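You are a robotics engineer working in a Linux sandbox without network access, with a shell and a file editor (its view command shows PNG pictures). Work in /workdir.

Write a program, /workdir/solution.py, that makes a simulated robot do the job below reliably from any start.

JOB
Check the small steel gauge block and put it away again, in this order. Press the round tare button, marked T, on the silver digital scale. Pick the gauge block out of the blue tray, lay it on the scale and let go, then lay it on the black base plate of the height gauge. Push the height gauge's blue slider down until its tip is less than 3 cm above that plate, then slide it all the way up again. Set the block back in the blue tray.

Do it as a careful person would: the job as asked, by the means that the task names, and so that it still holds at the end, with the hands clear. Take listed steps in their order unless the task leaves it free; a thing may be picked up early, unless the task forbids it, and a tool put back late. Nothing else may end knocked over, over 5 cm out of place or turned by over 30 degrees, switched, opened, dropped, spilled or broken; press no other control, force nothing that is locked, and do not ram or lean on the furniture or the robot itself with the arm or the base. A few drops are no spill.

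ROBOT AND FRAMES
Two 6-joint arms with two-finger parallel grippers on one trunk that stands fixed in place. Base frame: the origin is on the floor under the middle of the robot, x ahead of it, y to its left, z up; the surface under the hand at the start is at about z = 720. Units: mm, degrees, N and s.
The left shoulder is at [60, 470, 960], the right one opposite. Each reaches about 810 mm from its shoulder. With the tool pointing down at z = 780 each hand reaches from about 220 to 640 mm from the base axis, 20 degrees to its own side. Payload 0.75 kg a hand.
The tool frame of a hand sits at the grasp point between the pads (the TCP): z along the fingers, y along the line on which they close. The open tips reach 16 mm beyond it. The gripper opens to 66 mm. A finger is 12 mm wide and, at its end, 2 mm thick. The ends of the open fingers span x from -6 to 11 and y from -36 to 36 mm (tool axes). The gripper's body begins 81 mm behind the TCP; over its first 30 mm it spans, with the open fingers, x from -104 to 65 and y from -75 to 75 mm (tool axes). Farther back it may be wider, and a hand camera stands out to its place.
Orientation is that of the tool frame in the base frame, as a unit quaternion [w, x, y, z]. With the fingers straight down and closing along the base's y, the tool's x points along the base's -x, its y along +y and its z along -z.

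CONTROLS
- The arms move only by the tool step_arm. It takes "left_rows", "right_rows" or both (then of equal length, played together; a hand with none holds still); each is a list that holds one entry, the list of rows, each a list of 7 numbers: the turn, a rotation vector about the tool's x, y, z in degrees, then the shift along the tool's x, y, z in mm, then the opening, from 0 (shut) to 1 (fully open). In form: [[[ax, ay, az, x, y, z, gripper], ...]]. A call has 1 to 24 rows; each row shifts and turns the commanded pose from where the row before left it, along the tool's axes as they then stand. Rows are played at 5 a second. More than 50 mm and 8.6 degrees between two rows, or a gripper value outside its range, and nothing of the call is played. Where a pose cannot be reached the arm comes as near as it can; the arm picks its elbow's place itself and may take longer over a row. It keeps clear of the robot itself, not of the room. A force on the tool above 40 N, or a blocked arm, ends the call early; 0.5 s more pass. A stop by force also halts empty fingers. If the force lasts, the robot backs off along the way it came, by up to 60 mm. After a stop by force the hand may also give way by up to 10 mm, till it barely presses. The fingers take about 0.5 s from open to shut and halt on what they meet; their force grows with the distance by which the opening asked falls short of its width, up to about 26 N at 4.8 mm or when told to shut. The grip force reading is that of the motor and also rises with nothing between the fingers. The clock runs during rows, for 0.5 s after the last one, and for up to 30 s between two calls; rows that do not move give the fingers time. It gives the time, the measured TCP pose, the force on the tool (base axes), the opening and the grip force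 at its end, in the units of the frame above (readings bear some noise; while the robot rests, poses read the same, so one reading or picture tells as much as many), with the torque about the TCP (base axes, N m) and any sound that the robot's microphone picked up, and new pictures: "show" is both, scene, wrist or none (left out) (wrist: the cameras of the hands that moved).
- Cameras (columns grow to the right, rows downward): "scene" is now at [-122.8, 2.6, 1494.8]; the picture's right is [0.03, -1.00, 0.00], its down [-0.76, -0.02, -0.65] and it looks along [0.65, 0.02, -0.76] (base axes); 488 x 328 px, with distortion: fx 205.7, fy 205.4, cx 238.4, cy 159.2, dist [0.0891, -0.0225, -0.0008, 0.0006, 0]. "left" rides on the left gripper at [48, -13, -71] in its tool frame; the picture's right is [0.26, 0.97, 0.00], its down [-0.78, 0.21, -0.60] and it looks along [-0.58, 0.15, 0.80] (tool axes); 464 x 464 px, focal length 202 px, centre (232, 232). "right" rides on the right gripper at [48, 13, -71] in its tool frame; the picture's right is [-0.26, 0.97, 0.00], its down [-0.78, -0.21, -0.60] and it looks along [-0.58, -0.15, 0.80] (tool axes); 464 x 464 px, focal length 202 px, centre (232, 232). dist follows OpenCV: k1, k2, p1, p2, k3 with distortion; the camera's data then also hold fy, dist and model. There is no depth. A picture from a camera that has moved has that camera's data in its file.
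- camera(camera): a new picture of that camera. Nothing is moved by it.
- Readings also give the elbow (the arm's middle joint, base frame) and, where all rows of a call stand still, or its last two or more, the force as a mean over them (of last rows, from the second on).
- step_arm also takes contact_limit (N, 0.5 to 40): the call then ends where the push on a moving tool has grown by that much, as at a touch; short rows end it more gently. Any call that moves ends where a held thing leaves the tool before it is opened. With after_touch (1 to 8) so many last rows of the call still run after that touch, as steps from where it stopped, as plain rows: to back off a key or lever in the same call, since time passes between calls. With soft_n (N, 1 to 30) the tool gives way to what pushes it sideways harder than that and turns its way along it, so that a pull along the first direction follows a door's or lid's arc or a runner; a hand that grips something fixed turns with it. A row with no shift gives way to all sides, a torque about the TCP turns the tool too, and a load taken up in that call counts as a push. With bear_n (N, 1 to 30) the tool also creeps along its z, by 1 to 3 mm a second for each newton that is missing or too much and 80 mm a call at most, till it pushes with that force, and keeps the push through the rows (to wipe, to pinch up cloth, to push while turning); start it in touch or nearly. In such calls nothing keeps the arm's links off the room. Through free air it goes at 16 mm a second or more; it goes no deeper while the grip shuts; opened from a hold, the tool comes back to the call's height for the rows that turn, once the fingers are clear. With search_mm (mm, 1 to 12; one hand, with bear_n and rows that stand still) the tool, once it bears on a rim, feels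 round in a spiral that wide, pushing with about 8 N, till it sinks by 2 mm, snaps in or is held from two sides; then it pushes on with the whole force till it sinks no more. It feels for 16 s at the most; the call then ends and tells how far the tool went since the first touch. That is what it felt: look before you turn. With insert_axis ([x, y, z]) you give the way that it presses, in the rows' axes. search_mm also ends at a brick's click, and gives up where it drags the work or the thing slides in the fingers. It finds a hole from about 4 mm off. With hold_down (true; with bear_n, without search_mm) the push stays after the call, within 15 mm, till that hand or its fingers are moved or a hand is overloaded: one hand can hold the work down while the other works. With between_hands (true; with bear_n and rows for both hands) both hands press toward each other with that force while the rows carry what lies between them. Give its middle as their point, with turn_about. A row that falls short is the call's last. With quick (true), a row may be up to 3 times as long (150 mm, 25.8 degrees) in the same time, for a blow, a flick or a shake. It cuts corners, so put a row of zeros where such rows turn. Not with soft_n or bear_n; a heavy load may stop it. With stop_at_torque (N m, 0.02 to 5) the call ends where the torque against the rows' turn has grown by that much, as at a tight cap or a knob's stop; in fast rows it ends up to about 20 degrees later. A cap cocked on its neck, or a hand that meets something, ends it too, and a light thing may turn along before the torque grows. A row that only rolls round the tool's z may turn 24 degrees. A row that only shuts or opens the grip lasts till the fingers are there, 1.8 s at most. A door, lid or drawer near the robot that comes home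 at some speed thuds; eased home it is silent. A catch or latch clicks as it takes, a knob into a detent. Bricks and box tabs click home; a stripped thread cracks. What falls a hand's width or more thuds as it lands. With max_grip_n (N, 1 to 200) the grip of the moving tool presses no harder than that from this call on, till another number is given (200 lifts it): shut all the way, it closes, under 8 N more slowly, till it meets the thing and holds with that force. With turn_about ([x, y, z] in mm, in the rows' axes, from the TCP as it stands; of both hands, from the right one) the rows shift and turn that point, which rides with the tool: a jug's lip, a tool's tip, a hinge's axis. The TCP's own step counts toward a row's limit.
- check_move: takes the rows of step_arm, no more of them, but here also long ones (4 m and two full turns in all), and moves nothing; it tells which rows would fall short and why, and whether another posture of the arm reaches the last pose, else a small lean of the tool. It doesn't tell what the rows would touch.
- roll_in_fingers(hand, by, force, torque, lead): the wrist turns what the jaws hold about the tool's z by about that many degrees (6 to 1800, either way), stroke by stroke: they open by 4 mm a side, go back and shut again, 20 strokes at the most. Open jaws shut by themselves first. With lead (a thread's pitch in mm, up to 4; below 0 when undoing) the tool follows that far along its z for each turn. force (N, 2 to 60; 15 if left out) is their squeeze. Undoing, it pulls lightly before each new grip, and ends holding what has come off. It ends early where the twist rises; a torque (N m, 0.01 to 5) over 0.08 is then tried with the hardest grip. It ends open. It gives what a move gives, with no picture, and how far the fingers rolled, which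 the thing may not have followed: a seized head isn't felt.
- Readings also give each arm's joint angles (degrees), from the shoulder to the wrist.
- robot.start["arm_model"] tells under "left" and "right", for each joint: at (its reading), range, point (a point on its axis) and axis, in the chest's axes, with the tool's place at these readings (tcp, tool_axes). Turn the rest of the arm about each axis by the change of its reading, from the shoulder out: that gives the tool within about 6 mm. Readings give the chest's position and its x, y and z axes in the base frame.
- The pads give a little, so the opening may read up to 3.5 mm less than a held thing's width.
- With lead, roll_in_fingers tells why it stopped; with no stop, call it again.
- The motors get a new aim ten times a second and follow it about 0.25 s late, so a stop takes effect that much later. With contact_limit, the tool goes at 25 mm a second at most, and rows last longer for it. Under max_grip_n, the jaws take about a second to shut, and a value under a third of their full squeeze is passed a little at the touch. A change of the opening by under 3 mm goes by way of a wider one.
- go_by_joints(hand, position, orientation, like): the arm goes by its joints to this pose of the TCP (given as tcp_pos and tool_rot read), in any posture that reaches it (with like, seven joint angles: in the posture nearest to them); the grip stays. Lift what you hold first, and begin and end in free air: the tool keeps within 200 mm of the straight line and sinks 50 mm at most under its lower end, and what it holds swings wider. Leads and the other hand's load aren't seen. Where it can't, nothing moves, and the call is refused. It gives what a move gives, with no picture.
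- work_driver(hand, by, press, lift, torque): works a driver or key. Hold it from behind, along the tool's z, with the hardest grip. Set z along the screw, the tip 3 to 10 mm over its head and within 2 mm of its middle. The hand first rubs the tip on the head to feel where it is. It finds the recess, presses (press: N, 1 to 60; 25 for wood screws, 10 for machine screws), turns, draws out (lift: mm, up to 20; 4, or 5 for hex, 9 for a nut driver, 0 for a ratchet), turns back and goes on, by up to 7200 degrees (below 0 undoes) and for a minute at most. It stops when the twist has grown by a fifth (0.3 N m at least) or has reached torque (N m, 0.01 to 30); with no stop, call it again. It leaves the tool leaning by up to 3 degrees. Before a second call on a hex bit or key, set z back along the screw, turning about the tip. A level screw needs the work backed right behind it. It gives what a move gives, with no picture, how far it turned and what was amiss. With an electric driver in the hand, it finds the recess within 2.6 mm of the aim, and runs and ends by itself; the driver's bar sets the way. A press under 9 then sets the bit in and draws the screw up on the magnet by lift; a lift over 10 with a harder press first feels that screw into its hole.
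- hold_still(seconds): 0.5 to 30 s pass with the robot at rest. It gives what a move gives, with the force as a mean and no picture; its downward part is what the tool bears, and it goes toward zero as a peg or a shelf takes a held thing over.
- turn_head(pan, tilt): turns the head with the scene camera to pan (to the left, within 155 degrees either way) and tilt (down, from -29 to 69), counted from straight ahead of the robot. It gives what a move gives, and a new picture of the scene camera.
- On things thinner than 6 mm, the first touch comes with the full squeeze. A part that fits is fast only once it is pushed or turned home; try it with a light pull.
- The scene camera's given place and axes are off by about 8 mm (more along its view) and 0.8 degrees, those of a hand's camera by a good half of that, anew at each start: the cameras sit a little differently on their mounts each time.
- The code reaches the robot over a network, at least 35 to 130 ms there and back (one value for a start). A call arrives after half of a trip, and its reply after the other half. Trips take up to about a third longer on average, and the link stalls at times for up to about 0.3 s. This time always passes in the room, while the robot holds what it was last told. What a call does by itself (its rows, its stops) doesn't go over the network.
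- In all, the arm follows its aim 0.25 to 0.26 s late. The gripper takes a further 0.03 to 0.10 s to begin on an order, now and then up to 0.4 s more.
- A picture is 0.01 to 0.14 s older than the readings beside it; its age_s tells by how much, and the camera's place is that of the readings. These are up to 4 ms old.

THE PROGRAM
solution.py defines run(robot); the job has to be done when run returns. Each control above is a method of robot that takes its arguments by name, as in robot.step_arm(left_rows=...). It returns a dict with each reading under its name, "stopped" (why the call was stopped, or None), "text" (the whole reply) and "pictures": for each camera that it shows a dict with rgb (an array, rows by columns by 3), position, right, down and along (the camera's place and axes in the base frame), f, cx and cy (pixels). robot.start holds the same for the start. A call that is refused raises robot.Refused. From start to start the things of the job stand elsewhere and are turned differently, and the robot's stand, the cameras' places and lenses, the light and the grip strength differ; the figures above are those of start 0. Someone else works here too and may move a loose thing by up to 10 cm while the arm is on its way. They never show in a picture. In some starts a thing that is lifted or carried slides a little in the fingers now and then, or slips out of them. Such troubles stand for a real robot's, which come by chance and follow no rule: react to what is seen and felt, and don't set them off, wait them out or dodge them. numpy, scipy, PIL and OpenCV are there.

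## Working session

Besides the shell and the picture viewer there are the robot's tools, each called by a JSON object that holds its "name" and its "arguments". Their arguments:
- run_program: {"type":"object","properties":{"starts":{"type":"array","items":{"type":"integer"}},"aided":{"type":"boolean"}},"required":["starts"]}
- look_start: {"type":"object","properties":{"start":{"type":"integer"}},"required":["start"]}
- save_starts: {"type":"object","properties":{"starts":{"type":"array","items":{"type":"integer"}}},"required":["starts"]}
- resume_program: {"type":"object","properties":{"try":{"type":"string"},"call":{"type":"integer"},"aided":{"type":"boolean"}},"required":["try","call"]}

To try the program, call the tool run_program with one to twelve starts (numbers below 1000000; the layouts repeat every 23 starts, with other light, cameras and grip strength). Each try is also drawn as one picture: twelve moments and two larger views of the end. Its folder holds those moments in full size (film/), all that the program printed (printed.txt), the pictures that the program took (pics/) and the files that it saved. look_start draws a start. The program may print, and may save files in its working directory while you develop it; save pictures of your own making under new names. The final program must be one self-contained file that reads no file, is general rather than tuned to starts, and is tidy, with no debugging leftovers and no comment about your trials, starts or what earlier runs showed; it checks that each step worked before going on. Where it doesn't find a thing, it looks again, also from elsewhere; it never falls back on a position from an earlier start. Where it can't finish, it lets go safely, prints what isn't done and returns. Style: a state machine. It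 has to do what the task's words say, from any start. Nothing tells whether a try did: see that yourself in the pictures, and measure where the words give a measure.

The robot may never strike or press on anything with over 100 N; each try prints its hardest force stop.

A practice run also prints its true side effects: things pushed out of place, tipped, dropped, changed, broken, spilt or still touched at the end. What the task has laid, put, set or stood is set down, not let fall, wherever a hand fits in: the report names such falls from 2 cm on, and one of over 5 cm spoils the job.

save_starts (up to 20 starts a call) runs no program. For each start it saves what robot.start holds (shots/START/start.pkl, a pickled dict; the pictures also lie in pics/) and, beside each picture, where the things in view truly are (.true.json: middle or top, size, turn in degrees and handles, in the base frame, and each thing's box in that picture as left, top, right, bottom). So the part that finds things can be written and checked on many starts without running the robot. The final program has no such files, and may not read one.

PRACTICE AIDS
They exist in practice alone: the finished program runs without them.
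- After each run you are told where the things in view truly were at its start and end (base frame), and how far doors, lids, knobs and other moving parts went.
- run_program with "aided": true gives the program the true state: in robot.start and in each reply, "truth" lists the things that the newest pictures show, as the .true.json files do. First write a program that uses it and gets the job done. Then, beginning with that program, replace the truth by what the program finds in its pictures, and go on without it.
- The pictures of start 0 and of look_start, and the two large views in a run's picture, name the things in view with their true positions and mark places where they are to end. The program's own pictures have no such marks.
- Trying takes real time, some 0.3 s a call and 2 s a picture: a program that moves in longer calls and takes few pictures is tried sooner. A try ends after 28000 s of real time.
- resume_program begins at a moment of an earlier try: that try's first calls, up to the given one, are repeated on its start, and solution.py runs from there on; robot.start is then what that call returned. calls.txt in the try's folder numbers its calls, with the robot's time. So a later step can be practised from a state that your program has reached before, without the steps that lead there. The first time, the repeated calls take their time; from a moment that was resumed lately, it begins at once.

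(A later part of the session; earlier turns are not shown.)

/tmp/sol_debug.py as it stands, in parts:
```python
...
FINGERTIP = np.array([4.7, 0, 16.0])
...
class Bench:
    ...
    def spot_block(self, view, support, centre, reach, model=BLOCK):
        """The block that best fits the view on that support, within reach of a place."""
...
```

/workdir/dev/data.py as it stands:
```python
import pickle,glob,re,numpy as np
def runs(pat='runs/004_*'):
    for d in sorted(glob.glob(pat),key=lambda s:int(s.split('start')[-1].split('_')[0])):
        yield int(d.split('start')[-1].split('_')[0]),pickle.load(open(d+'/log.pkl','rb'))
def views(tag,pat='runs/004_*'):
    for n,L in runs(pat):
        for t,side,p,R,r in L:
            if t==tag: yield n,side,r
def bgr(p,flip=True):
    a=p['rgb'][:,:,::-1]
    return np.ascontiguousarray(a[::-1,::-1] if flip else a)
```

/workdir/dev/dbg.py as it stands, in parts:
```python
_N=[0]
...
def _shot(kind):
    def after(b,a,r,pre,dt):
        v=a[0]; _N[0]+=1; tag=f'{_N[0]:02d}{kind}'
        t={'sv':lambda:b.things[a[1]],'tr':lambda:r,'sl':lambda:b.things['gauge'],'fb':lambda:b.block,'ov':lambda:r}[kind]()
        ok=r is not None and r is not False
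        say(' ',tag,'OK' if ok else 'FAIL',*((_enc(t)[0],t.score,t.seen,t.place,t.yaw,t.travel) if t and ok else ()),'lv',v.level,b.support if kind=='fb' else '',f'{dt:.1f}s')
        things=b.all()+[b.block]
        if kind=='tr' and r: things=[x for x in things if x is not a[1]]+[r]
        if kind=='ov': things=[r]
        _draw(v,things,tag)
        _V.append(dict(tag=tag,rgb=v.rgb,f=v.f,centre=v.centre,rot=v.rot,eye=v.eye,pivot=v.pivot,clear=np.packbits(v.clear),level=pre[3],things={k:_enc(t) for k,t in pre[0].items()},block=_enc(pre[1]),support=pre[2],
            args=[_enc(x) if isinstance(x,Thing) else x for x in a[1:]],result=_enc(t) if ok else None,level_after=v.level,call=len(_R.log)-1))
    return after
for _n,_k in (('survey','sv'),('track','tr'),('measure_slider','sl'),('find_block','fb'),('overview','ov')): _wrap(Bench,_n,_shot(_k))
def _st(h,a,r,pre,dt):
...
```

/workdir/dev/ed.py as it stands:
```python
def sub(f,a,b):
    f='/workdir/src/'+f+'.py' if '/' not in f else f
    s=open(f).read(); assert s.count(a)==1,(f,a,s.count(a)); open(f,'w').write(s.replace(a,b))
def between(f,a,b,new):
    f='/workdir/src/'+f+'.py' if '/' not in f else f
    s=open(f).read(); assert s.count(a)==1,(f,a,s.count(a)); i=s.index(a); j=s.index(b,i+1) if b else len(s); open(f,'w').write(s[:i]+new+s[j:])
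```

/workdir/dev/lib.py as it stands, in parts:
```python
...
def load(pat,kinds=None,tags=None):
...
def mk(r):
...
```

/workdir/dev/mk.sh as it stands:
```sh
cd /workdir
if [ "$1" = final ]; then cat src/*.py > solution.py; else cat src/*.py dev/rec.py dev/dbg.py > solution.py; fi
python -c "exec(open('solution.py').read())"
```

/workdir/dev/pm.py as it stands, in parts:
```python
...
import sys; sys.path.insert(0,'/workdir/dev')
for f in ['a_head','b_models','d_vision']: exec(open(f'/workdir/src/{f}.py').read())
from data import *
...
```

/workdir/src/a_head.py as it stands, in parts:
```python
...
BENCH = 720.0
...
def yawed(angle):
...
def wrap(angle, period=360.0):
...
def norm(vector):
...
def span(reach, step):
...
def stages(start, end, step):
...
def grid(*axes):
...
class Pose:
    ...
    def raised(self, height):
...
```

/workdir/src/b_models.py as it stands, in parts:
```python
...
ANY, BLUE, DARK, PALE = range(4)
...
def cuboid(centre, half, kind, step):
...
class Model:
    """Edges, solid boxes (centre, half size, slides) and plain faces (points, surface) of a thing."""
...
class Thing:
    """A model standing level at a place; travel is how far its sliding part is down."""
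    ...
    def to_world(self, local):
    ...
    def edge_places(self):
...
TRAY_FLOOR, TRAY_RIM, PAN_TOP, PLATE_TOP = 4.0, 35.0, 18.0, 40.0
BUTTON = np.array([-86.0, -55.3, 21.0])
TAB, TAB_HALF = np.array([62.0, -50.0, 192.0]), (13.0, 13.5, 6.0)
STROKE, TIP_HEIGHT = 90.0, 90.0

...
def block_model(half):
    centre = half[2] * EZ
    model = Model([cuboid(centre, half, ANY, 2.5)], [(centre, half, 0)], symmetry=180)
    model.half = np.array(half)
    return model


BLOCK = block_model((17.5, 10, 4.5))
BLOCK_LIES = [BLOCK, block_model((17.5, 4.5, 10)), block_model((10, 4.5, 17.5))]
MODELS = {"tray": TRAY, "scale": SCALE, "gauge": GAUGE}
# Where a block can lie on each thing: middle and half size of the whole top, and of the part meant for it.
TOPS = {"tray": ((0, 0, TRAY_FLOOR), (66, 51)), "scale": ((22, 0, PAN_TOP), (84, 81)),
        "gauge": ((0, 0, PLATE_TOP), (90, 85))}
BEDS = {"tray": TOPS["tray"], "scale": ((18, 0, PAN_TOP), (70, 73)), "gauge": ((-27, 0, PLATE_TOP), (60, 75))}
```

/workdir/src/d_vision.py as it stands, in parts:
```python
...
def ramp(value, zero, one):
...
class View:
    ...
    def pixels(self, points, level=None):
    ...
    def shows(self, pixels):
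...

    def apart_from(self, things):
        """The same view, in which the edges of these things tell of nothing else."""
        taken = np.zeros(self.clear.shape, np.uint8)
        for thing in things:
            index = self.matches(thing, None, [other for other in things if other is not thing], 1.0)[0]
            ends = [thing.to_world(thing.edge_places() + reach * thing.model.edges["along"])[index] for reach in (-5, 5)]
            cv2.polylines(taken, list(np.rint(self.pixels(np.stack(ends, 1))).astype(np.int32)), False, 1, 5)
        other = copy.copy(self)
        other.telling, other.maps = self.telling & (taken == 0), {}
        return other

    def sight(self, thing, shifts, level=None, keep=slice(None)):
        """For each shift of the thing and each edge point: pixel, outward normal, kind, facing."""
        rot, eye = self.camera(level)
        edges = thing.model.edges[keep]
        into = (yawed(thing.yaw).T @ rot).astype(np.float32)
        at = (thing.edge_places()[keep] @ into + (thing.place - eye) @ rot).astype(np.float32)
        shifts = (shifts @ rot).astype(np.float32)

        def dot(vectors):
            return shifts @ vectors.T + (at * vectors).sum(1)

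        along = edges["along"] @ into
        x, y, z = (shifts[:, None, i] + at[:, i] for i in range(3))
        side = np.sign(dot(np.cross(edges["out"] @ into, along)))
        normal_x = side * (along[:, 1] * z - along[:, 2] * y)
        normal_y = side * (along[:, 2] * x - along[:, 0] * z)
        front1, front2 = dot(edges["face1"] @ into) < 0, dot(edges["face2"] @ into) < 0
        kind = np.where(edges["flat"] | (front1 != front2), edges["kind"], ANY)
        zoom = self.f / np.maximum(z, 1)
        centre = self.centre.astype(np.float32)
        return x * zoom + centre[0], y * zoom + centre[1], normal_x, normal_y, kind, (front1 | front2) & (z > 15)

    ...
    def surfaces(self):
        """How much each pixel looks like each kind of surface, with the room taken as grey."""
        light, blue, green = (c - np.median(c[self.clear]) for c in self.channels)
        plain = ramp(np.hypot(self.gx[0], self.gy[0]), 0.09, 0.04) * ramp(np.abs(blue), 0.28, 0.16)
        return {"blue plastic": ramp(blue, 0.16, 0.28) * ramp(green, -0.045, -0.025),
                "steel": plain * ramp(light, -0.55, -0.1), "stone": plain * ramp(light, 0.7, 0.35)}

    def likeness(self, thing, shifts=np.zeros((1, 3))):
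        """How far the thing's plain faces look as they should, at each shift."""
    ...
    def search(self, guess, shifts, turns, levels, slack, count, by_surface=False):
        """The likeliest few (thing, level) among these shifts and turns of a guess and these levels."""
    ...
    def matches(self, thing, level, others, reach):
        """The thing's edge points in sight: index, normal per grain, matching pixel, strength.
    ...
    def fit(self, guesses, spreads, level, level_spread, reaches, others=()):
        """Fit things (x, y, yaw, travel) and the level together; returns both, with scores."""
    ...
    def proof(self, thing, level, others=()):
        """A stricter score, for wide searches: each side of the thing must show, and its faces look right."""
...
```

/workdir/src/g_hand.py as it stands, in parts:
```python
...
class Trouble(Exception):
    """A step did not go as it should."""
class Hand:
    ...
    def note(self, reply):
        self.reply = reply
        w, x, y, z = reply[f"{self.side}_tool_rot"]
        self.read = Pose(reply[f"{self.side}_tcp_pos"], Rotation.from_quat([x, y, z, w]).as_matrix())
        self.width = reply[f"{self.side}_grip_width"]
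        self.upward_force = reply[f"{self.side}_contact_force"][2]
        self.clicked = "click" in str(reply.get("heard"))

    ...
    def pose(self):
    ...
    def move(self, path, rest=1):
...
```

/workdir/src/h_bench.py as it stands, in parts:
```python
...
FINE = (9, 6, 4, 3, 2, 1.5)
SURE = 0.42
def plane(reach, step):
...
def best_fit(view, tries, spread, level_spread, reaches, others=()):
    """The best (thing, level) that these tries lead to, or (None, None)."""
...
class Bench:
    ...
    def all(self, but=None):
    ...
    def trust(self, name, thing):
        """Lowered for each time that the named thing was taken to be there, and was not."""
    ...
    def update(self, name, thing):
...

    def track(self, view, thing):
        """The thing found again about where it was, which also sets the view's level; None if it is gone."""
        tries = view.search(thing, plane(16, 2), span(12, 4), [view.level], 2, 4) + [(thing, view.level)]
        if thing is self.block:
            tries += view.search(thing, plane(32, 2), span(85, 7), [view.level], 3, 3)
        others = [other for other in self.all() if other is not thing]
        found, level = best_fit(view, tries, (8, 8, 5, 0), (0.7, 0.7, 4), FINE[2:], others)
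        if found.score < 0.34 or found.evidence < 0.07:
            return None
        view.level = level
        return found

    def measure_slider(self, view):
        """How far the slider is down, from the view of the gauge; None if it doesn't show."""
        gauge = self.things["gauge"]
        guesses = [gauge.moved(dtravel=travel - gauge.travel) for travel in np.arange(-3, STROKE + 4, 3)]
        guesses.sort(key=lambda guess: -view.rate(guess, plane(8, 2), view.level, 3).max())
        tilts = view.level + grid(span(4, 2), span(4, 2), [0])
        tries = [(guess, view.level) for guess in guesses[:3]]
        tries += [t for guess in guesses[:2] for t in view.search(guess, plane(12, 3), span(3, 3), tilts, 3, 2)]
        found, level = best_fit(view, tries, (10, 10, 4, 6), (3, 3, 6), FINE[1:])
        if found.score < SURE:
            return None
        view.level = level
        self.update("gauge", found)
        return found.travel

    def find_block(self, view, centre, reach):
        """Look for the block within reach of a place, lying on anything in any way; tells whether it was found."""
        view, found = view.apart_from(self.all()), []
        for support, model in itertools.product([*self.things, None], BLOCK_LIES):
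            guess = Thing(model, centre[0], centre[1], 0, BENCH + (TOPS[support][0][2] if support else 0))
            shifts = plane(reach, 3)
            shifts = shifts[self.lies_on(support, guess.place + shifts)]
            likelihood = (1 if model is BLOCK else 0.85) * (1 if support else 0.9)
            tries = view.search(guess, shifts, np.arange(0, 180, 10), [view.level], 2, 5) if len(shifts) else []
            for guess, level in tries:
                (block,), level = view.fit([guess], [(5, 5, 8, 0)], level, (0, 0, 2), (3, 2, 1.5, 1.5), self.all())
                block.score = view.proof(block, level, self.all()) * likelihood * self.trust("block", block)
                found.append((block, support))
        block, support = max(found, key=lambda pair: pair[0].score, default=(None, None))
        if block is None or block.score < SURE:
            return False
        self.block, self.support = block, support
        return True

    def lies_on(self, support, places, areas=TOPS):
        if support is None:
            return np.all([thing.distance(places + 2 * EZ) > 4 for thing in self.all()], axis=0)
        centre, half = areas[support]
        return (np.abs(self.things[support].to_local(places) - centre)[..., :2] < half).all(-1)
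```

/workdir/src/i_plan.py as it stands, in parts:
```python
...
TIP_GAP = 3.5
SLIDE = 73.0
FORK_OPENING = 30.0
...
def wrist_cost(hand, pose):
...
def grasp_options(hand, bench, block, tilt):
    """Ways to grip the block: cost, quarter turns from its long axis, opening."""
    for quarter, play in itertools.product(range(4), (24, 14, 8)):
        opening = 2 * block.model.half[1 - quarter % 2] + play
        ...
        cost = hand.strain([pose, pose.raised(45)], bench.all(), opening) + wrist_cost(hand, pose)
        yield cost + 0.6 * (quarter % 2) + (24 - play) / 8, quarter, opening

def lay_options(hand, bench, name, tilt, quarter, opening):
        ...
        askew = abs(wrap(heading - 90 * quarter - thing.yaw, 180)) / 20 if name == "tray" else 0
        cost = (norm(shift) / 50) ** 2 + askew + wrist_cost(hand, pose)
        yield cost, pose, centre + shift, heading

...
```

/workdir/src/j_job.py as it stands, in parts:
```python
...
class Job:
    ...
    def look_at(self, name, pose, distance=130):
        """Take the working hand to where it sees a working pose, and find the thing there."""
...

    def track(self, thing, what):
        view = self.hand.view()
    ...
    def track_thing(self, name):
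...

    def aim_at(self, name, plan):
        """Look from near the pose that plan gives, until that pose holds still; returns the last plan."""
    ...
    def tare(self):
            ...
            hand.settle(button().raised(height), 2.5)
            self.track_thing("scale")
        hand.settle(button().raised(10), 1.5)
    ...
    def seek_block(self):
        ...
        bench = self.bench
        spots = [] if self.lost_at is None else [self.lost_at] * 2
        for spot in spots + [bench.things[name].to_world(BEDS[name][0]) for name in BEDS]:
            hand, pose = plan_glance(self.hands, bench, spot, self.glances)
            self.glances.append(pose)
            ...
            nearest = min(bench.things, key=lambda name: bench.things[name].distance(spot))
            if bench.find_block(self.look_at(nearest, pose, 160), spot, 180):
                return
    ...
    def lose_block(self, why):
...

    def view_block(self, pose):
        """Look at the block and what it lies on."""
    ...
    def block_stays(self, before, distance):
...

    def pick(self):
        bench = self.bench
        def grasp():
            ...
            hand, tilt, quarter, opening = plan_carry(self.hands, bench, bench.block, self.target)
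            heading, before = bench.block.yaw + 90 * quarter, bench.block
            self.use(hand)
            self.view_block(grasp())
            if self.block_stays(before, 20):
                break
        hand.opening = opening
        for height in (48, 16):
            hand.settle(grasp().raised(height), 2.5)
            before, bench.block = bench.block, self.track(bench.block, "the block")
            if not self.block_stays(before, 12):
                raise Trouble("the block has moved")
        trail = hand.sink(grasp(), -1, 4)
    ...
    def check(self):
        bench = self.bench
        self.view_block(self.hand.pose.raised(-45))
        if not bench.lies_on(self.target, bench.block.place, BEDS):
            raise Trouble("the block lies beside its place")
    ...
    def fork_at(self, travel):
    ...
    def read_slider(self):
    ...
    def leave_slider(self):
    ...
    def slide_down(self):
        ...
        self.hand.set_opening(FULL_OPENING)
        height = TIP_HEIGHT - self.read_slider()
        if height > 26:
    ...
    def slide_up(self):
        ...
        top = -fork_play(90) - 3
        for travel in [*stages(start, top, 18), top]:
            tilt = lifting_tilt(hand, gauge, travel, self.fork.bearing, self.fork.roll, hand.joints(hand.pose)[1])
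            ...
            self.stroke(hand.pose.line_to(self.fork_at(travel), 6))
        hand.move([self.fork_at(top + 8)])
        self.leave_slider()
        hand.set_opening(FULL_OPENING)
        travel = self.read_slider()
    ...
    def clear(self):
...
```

```bash
cd /workdir; export OMP_NUM_THREADS=1; grep -h "sl OK" runs/014_*/trace.txt | awk '{print $10}' | tr '\n' ' '; python - <<'E'
import sys; sys.path.insert(0,'dev')
from ed import *
sub('b_models','''    model = Model([cuboid(centre, half, ANY, 2.5)], [(centre, half, 0)], symmetry=180)
''','''    top = grid((-0.65, -0.35, 0.35, 0.65), (-0.45, 0, 0.45), [2]) * half
    model = Model([cuboid(centre, half, ANY, 2.5)], [(centre, half, 0)], [(top, "polish")], symmetry=180)
''')
sub('b_models','''"scale": ((22, 0, PAN_TOP), (84, 81)),''','''"scale": ((0, 0, PAN_TOP), (106, 81)),''')
between('d_vision','    def apart_from(self','    def sight(self','''    def apart_from(self, things):
        """The same view, in which the edges of these things tell of nothing else."""
        taken = np.zeros(self.clear.shape, np.uint8)
        for thing in things:
            index = self.matches(thing, None, [other for other in things if other is not thing], 1.0)[0]
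            middles = thing.to_world(thing.edge_places()[index])
            ways = 5 * thing.model.edges["along"][index] @ yawed(thing.yaw).T
            for middle, way in zip(middles, ways):
                start, end = np.rint(self.pixels(np.array([middle - way, middle + way]))).astype(int).tolist()
                cv2.line(taken, start, end, 1, round(2 + 2.5 * self.f / norm(middle - self.eye)))
        other = copy.copy(self)
        other.telling, other.maps = self.telling & (taken == 0), {}
        return other

''')
sub('d_vision','''        plain = ramp(np.hypot(self.gx[0], self.gy[0]), 0.09, 0.04) * ramp(np.abs(blue), 0.28, 0.16)
''','''        slope = np.hypot(self.gx[0], self.gy[0])
        plain = ramp(slope, 0.09, 0.04) * ramp(np.abs(blue), 0.28, 0.16)
''')
sub('d_vision','''"stone": plain * ramp(light, 0.7, 0.35)}''','''"stone": plain * ramp(light, 0.7, 0.35),
                "polish": ramp(slope, 0.2, 0.08) * ramp(green, 0.07, 0.04) * ramp(blue, -0.6, -0.4)}''')
between('h_bench','    def track(self','    def measure_slider(self','''    def track(self, view, thing, reach):
        """The thing found again within reach of where it was, and the view's level with it; or None."""
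        tries = view.search(thing, plane(reach, 2), span(8, 4), [view.level], 2, 4) + [(thing, view.level)]
        others = [other for other in self.all() if other is not thing]
        found, level = best_fit(view, tries, (8, 8, 5, 0), (0.7, 0.7, 4), FINE[2:], others)
        if found.score < 0.34 or found.evidence < 0.07 or norm(found.place - thing.place) > reach + 2:
            return None
        view.level = level
        return found

''')
between('h_bench','    def find_block(self','    def lies_on(self','''    def spot_block(self, view, centre, reach):
        """The clearest block within reach of a place, lying on anything in any way, and its support."""
        found = []
        for support, model in itertools.product([*self.things, None], BLOCK_LIES):
            guess = Thing(model, centre[0], centre[1], 0, BENCH + (TOPS[support][0][2] if support else 0))
            shifts = plane(reach, 3)
            shifts = shifts[self.lies_on(support, guess.place + shifts)]
            if not len(shifts):
                continue
            likelihood = (1 if model is BLOCK else 0.85) * (1 if support else 0.9)
            for guess, level in view.search(guess, shifts, np.arange(0, 180, 10), [view.level], 2, 6, by_surface=True):
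                (block,), level = view.fit([guess], [(5, 5, 8, 0)], level, (0, 0, 2), FINE[2:], self.all())
                block.score = view.proof(block, level, self.all()) * likelihood * self.trust("block", block)
                found.append((block, support))
        return max((pair for pair in found if pair[0].score > SURE), key=lambda pair: pair[0].score, default=(None, None))

    def find_block(self, view, centre):
        """Look for the block where it was, which needs little proof, and else all about; tells whether it shows."""
        rest = view.apart_from(self.all())
        block, support = self.block and self.track(rest, self.block, 14), self.support
        if block is None or rest.proof(block, rest.level, self.all()) < 0.5:
            other, its_support = self.spot_block(rest, centre, 130 if self.block else 180)
            if other and (block is None or other.evidence > block.evidence + 0.08):
                block, support = other, its_support
        if block:
            self.block, self.support, view.level = block, support, rest.level
        return block is not None

''')
between('j_job','    def track(self, thing','    def aim_at(self','''    def track(self, name):
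        """Find a thing again from close by."""
        view = self.hand.view()
        found = self.bench.track(view, self.bench.things[name], 16)
        if found is None:
            raise Trouble(f"the {name} was not where it had been")
        self.bench.update(name, found)
        self.hand.level = view.level

''')
sub('j_job','self.track_thing("scale")','self.track("scale")')
sub('j_job','self.look_at(nearest, pose, 160), spot, 180)','self.look_at(nearest, pose, 160), spot)')
between('j_job','    def view_block(self','    def pick(self','''    def see_block(self, view, distance):
        """Find the block in the working hand's view; tells whether it lies within that distance of before."""
        before = self.bench.block
        if not self.bench.find_block(view, before.place):
            raise self.lose_block("the block was not where it had been")
        self.hand.level, after = view.level, self.bench.block
        return (after.model is before.model and norm(after.place - before.place) < distance
                and abs(wrap(after.yaw - before.yaw, 180)) < 12)

''')
sub('j_job','''            heading, before = bench.block.yaw + 90 * quarter, bench.block
''','''            heading = bench.block.yaw + 90 * quarter
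''')
sub('j_job','''            self.view_block(grasp())
            if self.block_stays(before, 20):
                break
''','''            if self.see_block(self.look_at(bench.support, grasp()), 20):
                break
        else:
            raise Trouble("the block does not lie still")
''')
sub('j_job','''            before, bench.block = bench.block, self.track(bench.block, "the block")
            if not self.block_stays(before, 12):
''','''            if not self.see_block(hand.view(), 16):
''')
sub('j_job','''        self.view_block(self.hand.pose.raised(-45))
''','''        self.see_block(self.look_at(bench.support, self.hand.pose.raised(-45)), 20)
''')
sub('g_hand','''        self.upward_force =''','''        self.finger_force = reply[f"{self.side}_finger_force"]
        self.upward_force =''')
sub('j_job','''        hand.move([self.fork_at(top + 8)])
        self.leave_slider()
''','''            if gauge.travel < 3 and hand.finger_force > 4.5:
                break
        for _ in range(4):
            if hand.finger_force > 1.8:
                hand.move([hand.pose.raised(-6)])
        self.leave_slider()
''')
sub('j_job','for travel in [*stages(start, top, 18), top]:','for travel in [*stages(start, top + 8, 18), top + 3, top, top]:')
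sub('i_plan','SLIDE = 73.0','SLIDE = 70.0')
sub('b_models','STROKE, TIP_HEIGHT = 90.0, 90.0','TIP, STROKE = np.array([8.0, 0.0, 130.0]), 90.0')
sub('j_job','height = TIP_HEIGHT - self.read_slider()','height = TIP[2] - self.read_slider() - PLATE_TOP')
sub('i_plan','''        cost = (norm(shift) / 50) ** 2 + askew + wrist_cost(hand, pose)
''','''        under_tip = 3 * ramp(norm((centre + shift - TIP)[:2]), 34, 20) if name == "gauge" else 0
        cost = (norm(shift) / 50) ** 2 + askew + under_tip + wrist_cost(hand, pose)
''')
sub('i_plan','''        yield cost + 0.6 * (quarter % 2)''','''        tips = pose.to_world(FINGERTIP + grid([0], (-opening / 2, -10, 10, opening / 2), [0]))
        cost += 5 * ramp(np.linalg.norm(tips - bench.things["scale"].to_world(BUTTON), axis=1).min(), 22, 14)
        yield cost + 0.6 * (quarter % 2)''')
sub('dev/dbg.py',"(('survey','sv'),('track','tr')","(('survey','sv'),('track','tr')")
sub('dev/dbg.py',"        v=a[0]; _N[0]+=1;","        if kind=='tr' and a[1].model in BLOCK_LIES: return\n        v=a[0]; _N[0]+=1;")
E
cat > dev/t8.py <<'E'
from lib import *
last=None
part=int(sys.argv[1]); i=0
for r in load(sys.argv[2],['fb','tr']):
    key=(r['name'].split('/')[0],r['call'])
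    if key==last: continue
    last=key
    if r['tag'][-2:]=='tr' and r['args'][0][0] in MODELS: continue
    if r['support'] not in sys.argv[3:]: continue
    if r['name'][:6] in('013_0/','013_2/') and int(r['tag'][:2])>22: continue
    i+=1
    if i%2!=part: continue
    v,b=mk(r); t=b.block
    c=t.place if t else [a for a in r['args'] if isinstance(a,np.ndarray)][0]
    t0=time.time(); ok=b.find_block(v,c); f=b.block
    print(r['name'],r['support'],t and (t.place[:2].round().tolist(),round(t.yaw)),'->',ok and (b.support,BLOCK_LIES.index(f.model),round(float(f.score),2),round(float(f.evidence),2),round(float(v.likeness(f)[0]),2),f.place[:2].round().tolist(),round(f.yaw)),round(time.time()-t0),flush=True)
E
(python dev/t8.py 0 '01[34]*' scale > /tmp/o0 &  python dev/t8.py 1 '01[34]*' scale > /tmp/o1; wait); sort /tmp/o0 /tmp/o1
```

```text
1.24 1.69 1.22 79.56 0.93 1.0 1.73 2.41 78.57 -0.91 1.02 1.64 1.33 79.0 0.74 1.5 1.68 1.71 74.6 -3.87 1.59 1.25 1.46 72.87 0.73 1.89 0.79 0.53 79.79 0.75 013_0/15fb scale ([515.0, 18.0], -47) -> ('scale', 0, 0.44, 0.15, 1.0, [515.0, 18.0], -45) 7
013_0/18fb scale ([433.0, -26.0], 90) -> ('scale', 0, 0.41, 0.16, 0.05, [440.0, -27.0], 92) 6
013_0/19tr scale ([433.0, -33.0], 90) -> ('scale', 0, 0.47, 0.22, 1.0, [516.0, 18.0], 133) 5
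013_0/20tr scale ([432.0, -36.0], 90) -> False 5
013_0/22fb scale ([437.0, -37.0], 92) -> ('scale', 0, 0.52, 0.31, 1.0, [520.0, 19.0], 135) 6
013_2/15fb scale ([529.0, 43.0], -44) -> ('scale', 0, 0.46, 0.17, 1.0, [528.0, 39.0], -47) 5
013_2/18fb scale ([446.0, 34.0], 87) -> ('scale', 0, 0.6, 0.37, 1.0, [530.0, 37.0], 137) 4
013_2/19tr scale ([445.0, 25.0], 85) -> ('scale', 0, 0.51, 0.39, 0.79, [535.0, 37.0], 137) 5
013_2/20tr scale ([448.0, 24.0], 85) -> ('scale', 0, 0.77, 0.44, 1.0, [535.0, 37.0], 136) 5
013_2/22fb scale ([448.0, 23.0], 86) -> ('scale', 0, 0.53, 0.3, 1.0, [530.0, 38.0], 136) 5
013_20/15fb scale ([423.0, 17.0], -53) -> ('scale', 0, 0.71, 0.33, 1.0, [420.0, 14.0], -52) 1
013_20/17fb scale ([422.0, 16.0], 127) -> ('scale', 0, 0.59, 0.26, 1.0, [421.0, 16.0], 126) 5
013_20/18tr scale ([421.0, 16.0], 126) -> ('scale', 0, 0.59, 0.29, 1.0, [424.0, 17.0], 129) 5
013_20/19tr scale ([424.0, 17.0], 129) -> ('scale', 0, 0.63, 0.33, 0.86, [424.0, 16.0], 129) 5
013_5/17fb scale ([434.0, -403.0], -167) -> ('scale', 0, 0.54, 0.28, 1.0, [430.0, -405.0], -170) 1
013_5/19fb scale ([430.0, -404.0], 13) -> ('scale', 0, 0.54, 0.27, 1.0, [430.0, -405.0], 14) 0
013_5/20tr scale ([430.0, -404.0], 13) -> ('scale', 0, 0.67, 0.38, 1.0, [429.0, -404.0], 13) 1
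013_5/21tr scale ([429.0, -404.0], 13) -> ('scale', 0, 0.63, 0.35, 1.0, [429.0, -404.0], 12) 1
014_0/15tr scale ([514.0, 18.0], -47) -> ('scale', 0, 0.51, 0.21, 1.0, [516.0, 15.0], -48) 5
014_0/17tr scale ([518.0, 15.0], -48) -> ('scale', 0, 0.56, 0.18, 1.0, [518.0, 17.0], -44) 5
014_0/18tr scale ([518.0, 17.0], -44) -> ('scale', 0, 0.7, 0.33, 1.0, [518.0, 16.0], -45) 0
014_0/19tr scale ([518.0, 16.0], -45) -> False 4
014_0/21tr scale ([490.0, 49.0], 2) -> ('scale', 0, 0.47, 0.23, 1.0, [454.0, -11.0], 131) 6
014_0/23tr scale ([469.0, 68.0], 1) -> ('scale', 0, 0.48, 0.22, 1.0, [456.0, -10.0], 131) 6
014_0/24tr scale ([467.0, 68.0], 1) -> ('scale', 0, 0.43, 0.18, 1.0, [464.0, 65.0], 1) 5
014_0/25tr scale ([464.0, 67.0], 2) -> ('scale', 0, 0.55, 0.28, 1.0, [456.0, -11.0], 131) 5
014_0/27fb scale None -> False 9
014_0/29fb scale None -> False 8
014_0/31fb scale None -> False 9
014_0/33fb scale None -> ('scale', 0, 0.59, 0.28, 1.0, [455.0, -20.0], 134) 9
014_0/35tr scale ([456.0, -22.0], 134) -> ('scale', 0, 0.4, 0.14, 1.0, [456.0, -23.0], 132) 5
014_0/36tr scale ([456.0, -23.0], 132) -> ('scale', 0, 0.54, 0.22, 1.0, [456.0, -23.0], 132) 4
014_0/37tr scale ([456.0, -23.0], 132) -> ('scale', 0, 0.61, 0.29, 1.0, [457.0, -23.0], 135) 1
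014_14/15tr scale ([360.0, -199.0], -225) -> ('scale', 0, 0.75, 0.38, 1.0, [357.0, -200.0], -225) 1
014_14/17tr scale ([354.0, -211.0], -226) -> ('scale', 0, 0.67, 0.31, 1.0, [354.0, -211.0], -228) 1
014_14/18tr scale ([354.0, -211.0], -228) -> ('scale', 0, 0.57, 0.28, 1.0, [359.0, -210.0], -227) 4
014_14/19tr scale ([359.0, -210.0], -227) -> ('scale', 0, 0.63, 0.35, 1.0, [360.0, -210.0], -228) 0
014_2/15tr scale ([530.0, 42.0], -44) -> ('scale', 0, 0.52, 0.15, 0.93, [529.0, 41.0], -41) 4
014_2/17tr scale ([529.0, 40.0], -41) -> ('scale', 0, 0.59, 0.27, 1.0, [527.0, 39.0], -45) 4
014_2/18tr scale ([527.0, 39.0], -45) -> ('scale', 0, 0.68, 0.33, 1.0, [531.0, 42.0], -43) 1
014_2/19tr scale ([531.0, 42.0], -43) -> ('scale', 0, 0.66, 0.36, 0.89, [530.0, 42.0], -45) 0
014_20/15tr scale ([422.0, 18.0], -53) -> ('scale', 0, 0.71, 0.32, 1.0, [422.0, 13.0], -53) 0
014_20/17tr scale ([424.0, 15.0], -52) -> ('scale', 0, 0.62, 0.28, 1.0, [423.0, 14.0], -54) 0
014_20/18tr scale ([423.0, 14.0], -54) -> ('scale', 0, 0.55, 0.28, 1.0, [424.0, 15.0], -54) 4
014_20/19tr scale ([424.0, 15.0], -54) -> ('scale', 0, 0.6, 0.31, 0.92, [425.0, 15.0], -54) 4
014_5/15tr scale ([435.0, -403.0], -166) -> ('scale', 0, 0.55, 0.28, 1.0, [428.0, -403.0], -166) 1
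014_5/17tr scale ([428.0, -403.0], -166) -> ('scale', 0, 0.54, 0.28, 1.0, [428.0, -403.0], -166) 0
014_5/18tr scale ([428.0, -403.0], -165) -> ('scale', 0, 0.7, 0.4, 1.0, [428.0, -404.0], -167) 1
014_5/19tr scale ([428.0, -404.0], -167) -> ('scale', 0, 0.64, 0.36, 1.0, [427.0, -404.0], -167) 0
014_7/17tr scale ([433.0, -129.0], 43) -> ('scale', 0, 0.47, 0.17, 1.0, [430.0, -130.0], 43) 5
014_7/19tr scale ([433.0, -132.0], 41) -> ('scale', 0, 0.69, 0.34, 1.0, [432.0, -131.0], 40) 0
014_7/20tr scale ([432.0, -131.0], 40) -> ('scale', 0, 0.54, 0.28, 1.0, [434.0, -133.0], 42) 0
014_7/21tr scale ([434.0, -133.0], 42) -> ('scale', 0, 0.43, 0.19, 1.0, [434.0, -134.0], 46) 4
```

```bash
cd /workdir; python - <<'E'
import sys; sys.path.insert(0,'dev')
from ed import *
sub('h_bench','''        if block is None or rest.proof''','''        if block and not (rest.likeness(block)[0] > 0.4 and self.lies_on(support, block.place)):
            block = None
        if block is None or rest.proof''')
sub('j_job','''        spots = [] if self.lost_at is None else [self.lost_at] * 2
        for spot in spots + [bench.things[name].to_world(BEDS[name][0]) for name in BEDS]:
''','''        spots = [bench.things[name].to_world(TOPS[name][0]) for name in TOPS]
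        if self.lost_at is not None:
            spots = [self.lost_at] * 2 + sorted(spots, key=lambda spot: norm(spot - self.lost_at))
        for spot in spots:
''')
sub('j_job','self.look_at(nearest, pose, 160)','self.look_at(nearest, pose)')
E
sh dev/mk.sh
```

```text
(no output)
```

{"name": "run_program", "arguments": {"starts": [0,1,3,4,6,8,9,10,11,12]}}

```text
start 0: the program ran to its end; ended at 276 s after 159 calls; force stops 0; side effects: none; picture: runs/015_start0/film.png
truly, at the start (base frame, mm): digital scale tare button middle [432.0, -85.0, 739.0], slid to -0.0 (shut 0.0, open 2.0); gauge block middle [398.0, 150.0, 728.0], turned -90.0 degrees; digital scale pan top [536.0, -30.0, 738.0], turned -90.0 degrees; height gauge plate top [566.0, 250.0, 760.0], turned -90.0 degrees; gauge slider middle [653.0, 247.0, 908.0], slid to 1.5 (shut 0.0, open 90.0); parts tray top [398.0, 150.0, 724.0], turned 0.0 degrees; parts tray middle [398.0, 150.0, 737.0], turned 0.0 degrees; height gauge middle [593.0, 250.0, 858.0], turned -90.0 degrees; digital scale middle [518.0, -30.0, 729.0], turned -90.0 degrees
truly, at the end (base frame, mm): digital scale tare button middle [432.0, -85.0, 739.0], slid to -0.0 (shut 0.0, open 2.0); gauge block middle [399.0, 150.0, 728.0], turned -91.0 degrees; digital scale pan top [536.0, -30.0, 738.0], turned -90.0 degrees; height gauge plate top [566.0, 250.0, 760.0], turned -90.0 degrees; gauge slider middle [653.0, 247.0, 909.0], slid to 0.1 (shut 0.0, open 90.0); parts tray top [398.0, 150.0, 724.0], turned 0.0 degrees; wiping cloth middle [555.0, 530.0, 730.0], turned -87.0 degrees
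truly, parts that move: digital scale tare button slides from 0 (shut) to 2 (open) mm: -0 at the start, -0 to 2 on the way, -0 at the end; gauge slider slides from 0 (shut) to 90 (open) mm: 1.5 at the start, -0 to 77.5 on the way, 0.1 at the end
The job is done.

start 1: the program ran to its end; ended at 290 s after 161 calls; force stops 0; side effects: none; picture: runs/015_start1/film.png
truly, at the start (base frame, mm): digital scale tare button middle [334.0, -150.0, 739.0], slid to -0.0 (shut 0.0, open 2.0); gauge block middle [300.0, 85.0, 728.0], turned -90.0 degrees; digital scale pan top [438.0, -95.0, 738.0], turned -90.0 degrees; height gauge plate top [468.0, 185.0, 760.0], turned -90.0 degrees; gauge slider middle [555.0, 182.0, 908.0], slid to 1.5 (shut 0.0, open 90.0); parts tray top [300.0, 85.0, 724.0], turned 0.0 degrees; parts tray middle [300.0, 85.0, 737.0], turned 0.0 degrees; digital scale middle [420.0, -95.0, 729.0], turned -90.0 degrees; height gauge middle [495.0, 185.0, 858.0], turned -90.0 degrees
truly, at the end (base frame, mm): digital scale tare button middle [334.0, -150.0, 739.0], slid to -0.0 (shut 0.0, open 2.0); gauge block middle [301.0, 85.0, 728.0], turned -90.0 degrees; digital scale pan top [438.0, -95.0, 738.0], turned -90.0 degrees; height gauge plate top [468.0, 185.0, 760.0], turned -90.0 degrees; gauge slider middle [555.0, 182.0, 909.0], slid to 0.1 (shut 0.0, open 90.0); parts tray top [300.0, 85.0, 724.0], turned 0.0 degrees; wiping cloth middle [505.0, 580.0, 730.0], turned -87.0 degrees
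truly, parts that move: digital scale tare button slides from 0 (shut) to 2 (open) mm: -0 at the start, -0 to 2 on the way, -0 at the end; gauge slider slides from 0 (shut) to 90 (open) mm: 1.5 at the start, -0 to 80.6 on the way, 0.1 at the end
The job is done.

start 3: the program ran to its end; ended at 447 s after 223 calls; force stops 1, the hardest at 43 N; side effects: none; picture: runs/015_start3/film.png
truly, at the start (base frame, mm): digital scale tare button middle [384.0, -40.0, 739.0], slid to -0.0 (shut 0.0, open 2.0); gauge block middle [350.0, 195.0, 728.0], turned -90.0 degrees; digital scale pan top [488.0, 15.0, 738.0], turned -90.0 degrees; height gauge plate top [518.0, 295.0, 760.0], turned -90.0 degrees; gauge slider middle [605.0, 292.0, 908.0], slid to 1.5 (shut 0.0, open 90.0); parts tray top [350.0, 195.0, 724.0], turned 0.0 degrees; digital scale middle [470.0, 15.0, 729.0], turned -90.0 degrees; parts tray middle [350.0, 195.0, 737.0], turned 0.0 degrees
truly, at the end (base frame, mm): digital scale tare button middle [384.0, -40.0, 739.0], slid to -0.0 (shut 0.0, open 2.0); gauge block middle [354.0, 186.0, 728.0], turned 89.0 degrees; digital scale pan top [488.0, 15.0, 738.0], turned -90.0 degrees; height gauge plate top [518.0, 295.0, 760.0], turned -90.0 degrees; gauge slider middle [605.0, 292.0, 909.0], slid to 0.1 (shut 0.0, open 90.0); parts tray top [358.0, 189.0, 724.0], turned 0.0 degrees
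truly, parts that move: digital scale tare button slides from 0 (shut) to 2 (open) mm: -0 at the start, -0 to 2 on the way, -0 at the end; gauge slider slides from 0 (shut) to 90 (open) mm: 1.5 at the start, -0 to 74.8 on the way, 0.1 at the end
Could not pick up the block: the block slipped out of the fingers.
Could not lay the block down: the block slipped out of the fingers.
Could not pick up the block: the block slipped out of the fingers.
Could not pick up the block: the left arm was stopped: stopped in row 2 (left hand): the force on the tool passed its limit at 43 N (the readings are from after the stop); the commanded pose is now the measured one.
The job is done.

start 4: the program ran to its end; ended at 295 s after 163 calls; force stops 0; side effects: none; picture: runs/015_start4/film.png
truly, at the start (base frame, mm): digital scale tare button middle [364.0, -35.0, 739.0], slid to -0.0 (shut 0.0, open 2.0); gauge block middle [330.0, 200.0, 728.0], turned -90.0 degrees; digital scale pan top [468.0, 20.0, 738.0], turned -90.0 degrees; height gauge plate top [498.0, 300.0, 760.0], turned -90.0 degrees; gauge slider middle [585.0, 297.0, 908.0], slid to 1.5 (shut 0.0, open 90.0); parts tray top [330.0, 200.0, 724.0], turned 0.0 degrees; parts tray middle [330.0, 200.0, 737.0], turned 0.0 degrees; digital scale middle [450.0, 20.0, 729.0], turned -90.0 degrees; height gauge middle [525.0, 300.0, 858.0], turned -90.0 degrees
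truly, at the end (base frame, mm): gauge block middle [328.0, 207.0, 728.0], turned -91.0 degrees; digital scale pan top [468.0, 20.0, 738.0], turned -90.0 degrees; height gauge plate top [498.0, 300.0, 760.0], turned -90.0 degrees; gauge slider middle [585.0, 297.0, 909.0], slid to 0.1 (shut 0.0, open 90.0); parts tray top [330.0, 200.0, 724.0], turned 0.0 degrees
truly, parts that move: digital scale tare button slides from 0 (shut) to 2 (open) mm: -0 at the start, -0 to 2 on the way, -0 at the end; gauge slider slides from 0 (shut) to 90 (open) mm: 1.5 at the start, -0 to 77.1 on the way, 0.1 at the end
The job is done.

start 6: the program ran to its end; ended at 262 s after 151 calls; force stops 0; side effects: none; picture: runs/015_start6/film.png
truly, at the start (base frame, mm): digital scale tare button middle [434.0, 86.0, 739.0], slid to -0.0 (shut 0.0, open 2.0); gauge block middle [400.0, 321.0, 728.0], turned -90.0 degrees; digital scale pan top [538.0, 141.0, 738.0], turned -90.0 degrees; height gauge plate top [568.0, 421.0, 760.0], turned -90.0 degrees; gauge slider middle [655.0, 418.0, 908.0], slid to 1.5 (shut 0.0, open 90.0); parts tray top [400.0, 321.0, 724.0], turned 0.0 degrees; parts tray middle [400.0, 321.0, 737.0], turned 0.0 degrees; height gauge middle [595.0, 421.0, 858.0], turned -90.0 degrees
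truly, at the end (base frame, mm): gauge block middle [415.0, 333.0, 728.0], turned -72.0 degrees; digital scale pan top [538.0, 141.0, 738.0], turned -90.0 degrees; height gauge plate top [568.0, 421.0, 760.0], turned -90.0 degrees; gauge slider middle [655.0, 418.0, 909.0], slid to 0.1 (shut 0.0, open 90.0); parts tray top [400.0, 321.0, 724.0], turned 0.0 degrees; parts tray middle [400.0, 321.0, 737.0], turned 0.0 degrees
truly, parts that move: digital scale tare button slides from 0 (shut) to 2 (open) mm: -0 at the start, -0 to 2 on the way, -0 at the end; gauge slider slides from 0 (shut) to 90 (open) mm: 1.5 at the start, -0 to 75.8 on the way, 0.1 at the end
The job is done.

start 8: the program ran to its end; ended at 348 s after 173 calls; force stops 0; side effects: none; picture: runs/015_start8/film.png
truly, at the start (base frame, mm): digital scale tare button middle [384.0, -156.0, 739.0], slid to -0.0 (shut 0.0, open 2.0); gauge block middle [350.0, 79.0, 728.0], turned -90.0 degrees; digital scale pan top [488.0, -101.0, 738.0], turned -90.0 degrees; height gauge plate top [518.0, 179.0, 760.0], turned -90.0 degrees; gauge slider middle [605.0, 176.0, 908.0], slid to 1.5 (shut 0.0, open 90.0); parts tray top [350.0, 79.0, 724.0], turned 0.0 degrees; parts tray middle [350.0, 79.0, 737.0], turned 0.0 degrees; digital scale middle [470.0, -101.0, 729.0], turned -90.0 degrees; height gauge middle [545.0, 179.0, 858.0], turned -90.0 degrees
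truly, at the end (base frame, mm): digital scale tare button middle [384.0, -156.0, 739.0], slid to -0.0 (shut 0.0, open 2.0); gauge block middle [349.0, 78.0, 728.0], turned -90.0 degrees; digital scale pan top [488.0, -101.0, 738.0], turned -90.0 degrees; height gauge plate top [518.0, 179.0, 760.0], turned -90.0 degrees; gauge slider middle [605.0, 176.0, 909.0], slid to 0.1 (shut 0.0, open 90.0); parts tray top [350.0, 79.0, 724.0], turned 0.0 degrees; milled part middle [306.0, 873.0, 1007.0], turned -90.0 degrees
truly, parts that move: digital scale tare button slides from 0 (shut) to 2 (open) mm: -0 at the start, -0 to 2 on the way, -0 at the end; gauge slider slides from 0 (shut) to 90 (open) mm: 1.5 at the start, -0 to 80.7 on the way, 0.1 at the end
Could not pick up the block: the block slipped out of the fingers.
The job is done.

start 9: the program ran to its end; ended at 282 s after 161 calls; force stops 0; side effects: none; picture: runs/015_start9/film.png
truly, at the start (base frame, mm): digital scale tare button middle [384.0, -149.0, 739.0], slid to -0.0 (shut 0.0, open 2.0); gauge block middle [350.0, 86.0, 728.0], turned -90.0 degrees; digital scale pan top [488.0, -94.0, 738.0], turned -90.0 degrees; height gauge plate top [518.0, 186.0, 760.0], turned -90.0 degrees; gauge slider middle [605.0, 183.0, 908.0], slid to 1.5 (shut 0.0, open 90.0); parts tray top [350.0, 86.0, 724.0], turned 0.0 degrees; parts tray middle [350.0, 86.0, 737.0], turned 0.0 degrees; digital scale middle [470.0, -94.0, 729.0], turned -90.0 degrees; height gauge middle [545.0, 186.0, 858.0], turned -90.0 degrees
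truly, at the end (base frame, mm): digital scale tare button middle [384.0, -149.0, 739.0], slid to -0.0 (shut 0.0, open 2.0); gauge block middle [327.0, 86.0, 728.0], turned -91.0 degrees; digital scale pan top [488.0, -94.0, 738.0], turned -90.0 degrees; height gauge plate top [518.0, 186.0, 760.0], turned -90.0 degrees; gauge slider middle [605.0, 183.0, 907.0], slid to 2.2 (shut 0.0, open 90.0); parts tray top [350.0, 86.0, 724.0], turned 0.0 degrees
truly, parts that move: digital scale tare button slides from 0 (shut) to 2 (open) mm: -0 at the start, -0 to 2 on the way, -0 at the end; gauge slider slides from 0 (shut) to 90 (open) mm: 1.5 at the start, -0 to 76.9 on the way, 2.2 at the end
The job is done.

start 10: the program ran to its end; ended at 274 s after 148 calls; force stops 0; side effects: none; picture: runs/015_start10/film.png
truly, at the start (base frame, mm): digital scale tare button middle [443.0, 170.0, 739.0], slid to -0.0 (shut 0.0, open 2.0); gauge block middle [253.0, 313.0, 728.0], turned -45.0 degrees; digital scale pan top [478.0, 283.0, 738.0], turned -45.0 degrees; height gauge plate top [301.0, 502.0, 760.0], turned -45.0 degrees; gauge slider middle [365.0, 561.0, 908.0], slid to 1.5 (shut 0.0, open 90.0); parts tray top [253.0, 313.0, 724.0], turned 45.0 degrees; height gauge middle [320.0, 521.0, 858.0], turned -45.0 degrees; parts tray middle [253.0, 313.0, 737.0], turned 45.0 degrees
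truly, at the end (base frame, mm): gauge block middle [253.0, 313.0, 728.0], turned -45.0 degrees; digital scale pan top [478.0, 283.0, 738.0], turned -45.0 degrees; height gauge plate top [301.0, 502.0, 760.0], turned -45.0 degrees; gauge slider middle [365.0, 562.0, 909.0], slid to 0.0 (shut 0.0, open 90.0); parts tray top [253.0, 312.0, 724.0], turned 45.0 degrees; height gauge middle [320.0, 521.0, 858.0], turned -45.0 degrees; parts tray middle [253.0, 312.0, 737.0], turned 45.0 degrees; chip brush middle [525.0, 500.0, 728.0], turned -39.0 degrees
truly, parts that move: digital scale tare button slides from 0 (shut) to 2 (open) mm: -0 at the start, -0 to 2 on the way, -0 at the end; gauge slider slides from 0 (shut) to 90 (open) mm: 1.5 at the start, -0 to 76 on the way, 0 at the end
The job is done.

start 11: the program ran to its end; ended at 315 s after 185 calls; force stops 0; side effects: none; picture: runs/015_start11/film.png
truly, at the start (base frame, mm): digital scale tare button middle [434.0, -33.0, 739.0], slid to -0.0 (shut 0.0, open 2.0); gauge block middle [400.0, 202.0, 728.0], turned -90.0 degrees; digital scale pan top [538.0, 22.0, 738.0], turned -90.0 degrees; height gauge plate top [568.0, 302.0, 760.0], turned -90.0 degrees; gauge slider middle [655.0, 299.0, 908.0], slid to 1.5 (shut 0.0, open 90.0); parts tray top [400.0, 202.0, 724.0], turned 0.0 degrees; parts tray middle [400.0, 202.0, 737.0], turned 0.0 degrees; digital scale middle [520.0, 22.0, 729.0], turned -90.0 degrees
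truly, at the end (base frame, mm): gauge block middle [406.0, 209.0, 728.0], turned -90.0 degrees; digital scale pan top [538.0, 22.0, 738.0], turned -90.0 degrees; height gauge plate top [568.0, 302.0, 760.0], turned -90.0 degrees; gauge slider middle [655.0, 299.0, 909.0], slid to 0.1 (shut 0.0, open 90.0); parts tray top [399.0, 203.0, 724.0], turned 0.0 degrees; milled part middle [356.0, 873.0, 1007.0], turned -90.0 degrees; milled part middle [236.0, 873.0, 976.0], turned -90.0 degrees
truly, parts that move: digital scale tare button slides from 0 (shut) to 2 (open) mm: -0 at the start, -0 to 2 on the way, -0 at the end; gauge slider slides from 0 (shut) to 90 (open) mm: 1.5 at the start, -0 to 76 on the way, 0.1 at the end
Could not lay the block down: the block slipped out of the fingers.
The job is done.

start 12: the program ran to its end; ended at 267 s after 159 calls; force stops 0; side effects: none; picture: runs/015_start12/film.png
truly, at the start (base frame, mm): digital scale tare button middle [434.0, 65.0, 739.0], slid to -0.0 (shut 0.0, open 2.0); gauge block middle [400.0, 300.0, 728.0], turned -90.0 degrees; digital scale pan top [538.0, 120.0, 738.0], turned -90.0 degrees; height gauge plate top [568.0, 400.0, 760.0], turned -90.0 degrees; gauge slider middle [655.0, 397.0, 908.0], slid to 1.5 (shut 0.0, open 90.0); parts tray top [400.0, 300.0, 724.0], turned 0.0 degrees
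truly, at the end (base frame, mm): gauge block middle [424.0, 313.0, 728.0], turned -70.0 degrees; digital scale pan top [538.0, 120.0, 738.0], turned -90.0 degrees; height gauge plate top [568.0, 400.0, 760.0], turned -90.0 degrees; gauge slider middle [655.0, 397.0, 909.0], slid to 0.0 (shut 0.0, open 90.0); parts tray top [400.0, 300.0, 724.0], turned 0.0 degrees; parts tray middle [400.0, 300.0, 737.0], turned 0.0 degrees
truly, parts that move: digital scale tare button slides from 0 (shut) to 2 (open) mm: -0 at the start, -0 to 2 on the way, -0 at the end; gauge slider slides from 0 (shut) to 90 (open) mm: 1.5 at the start, -0 to 75.4 on the way, 0 at the end
The job is done.
```

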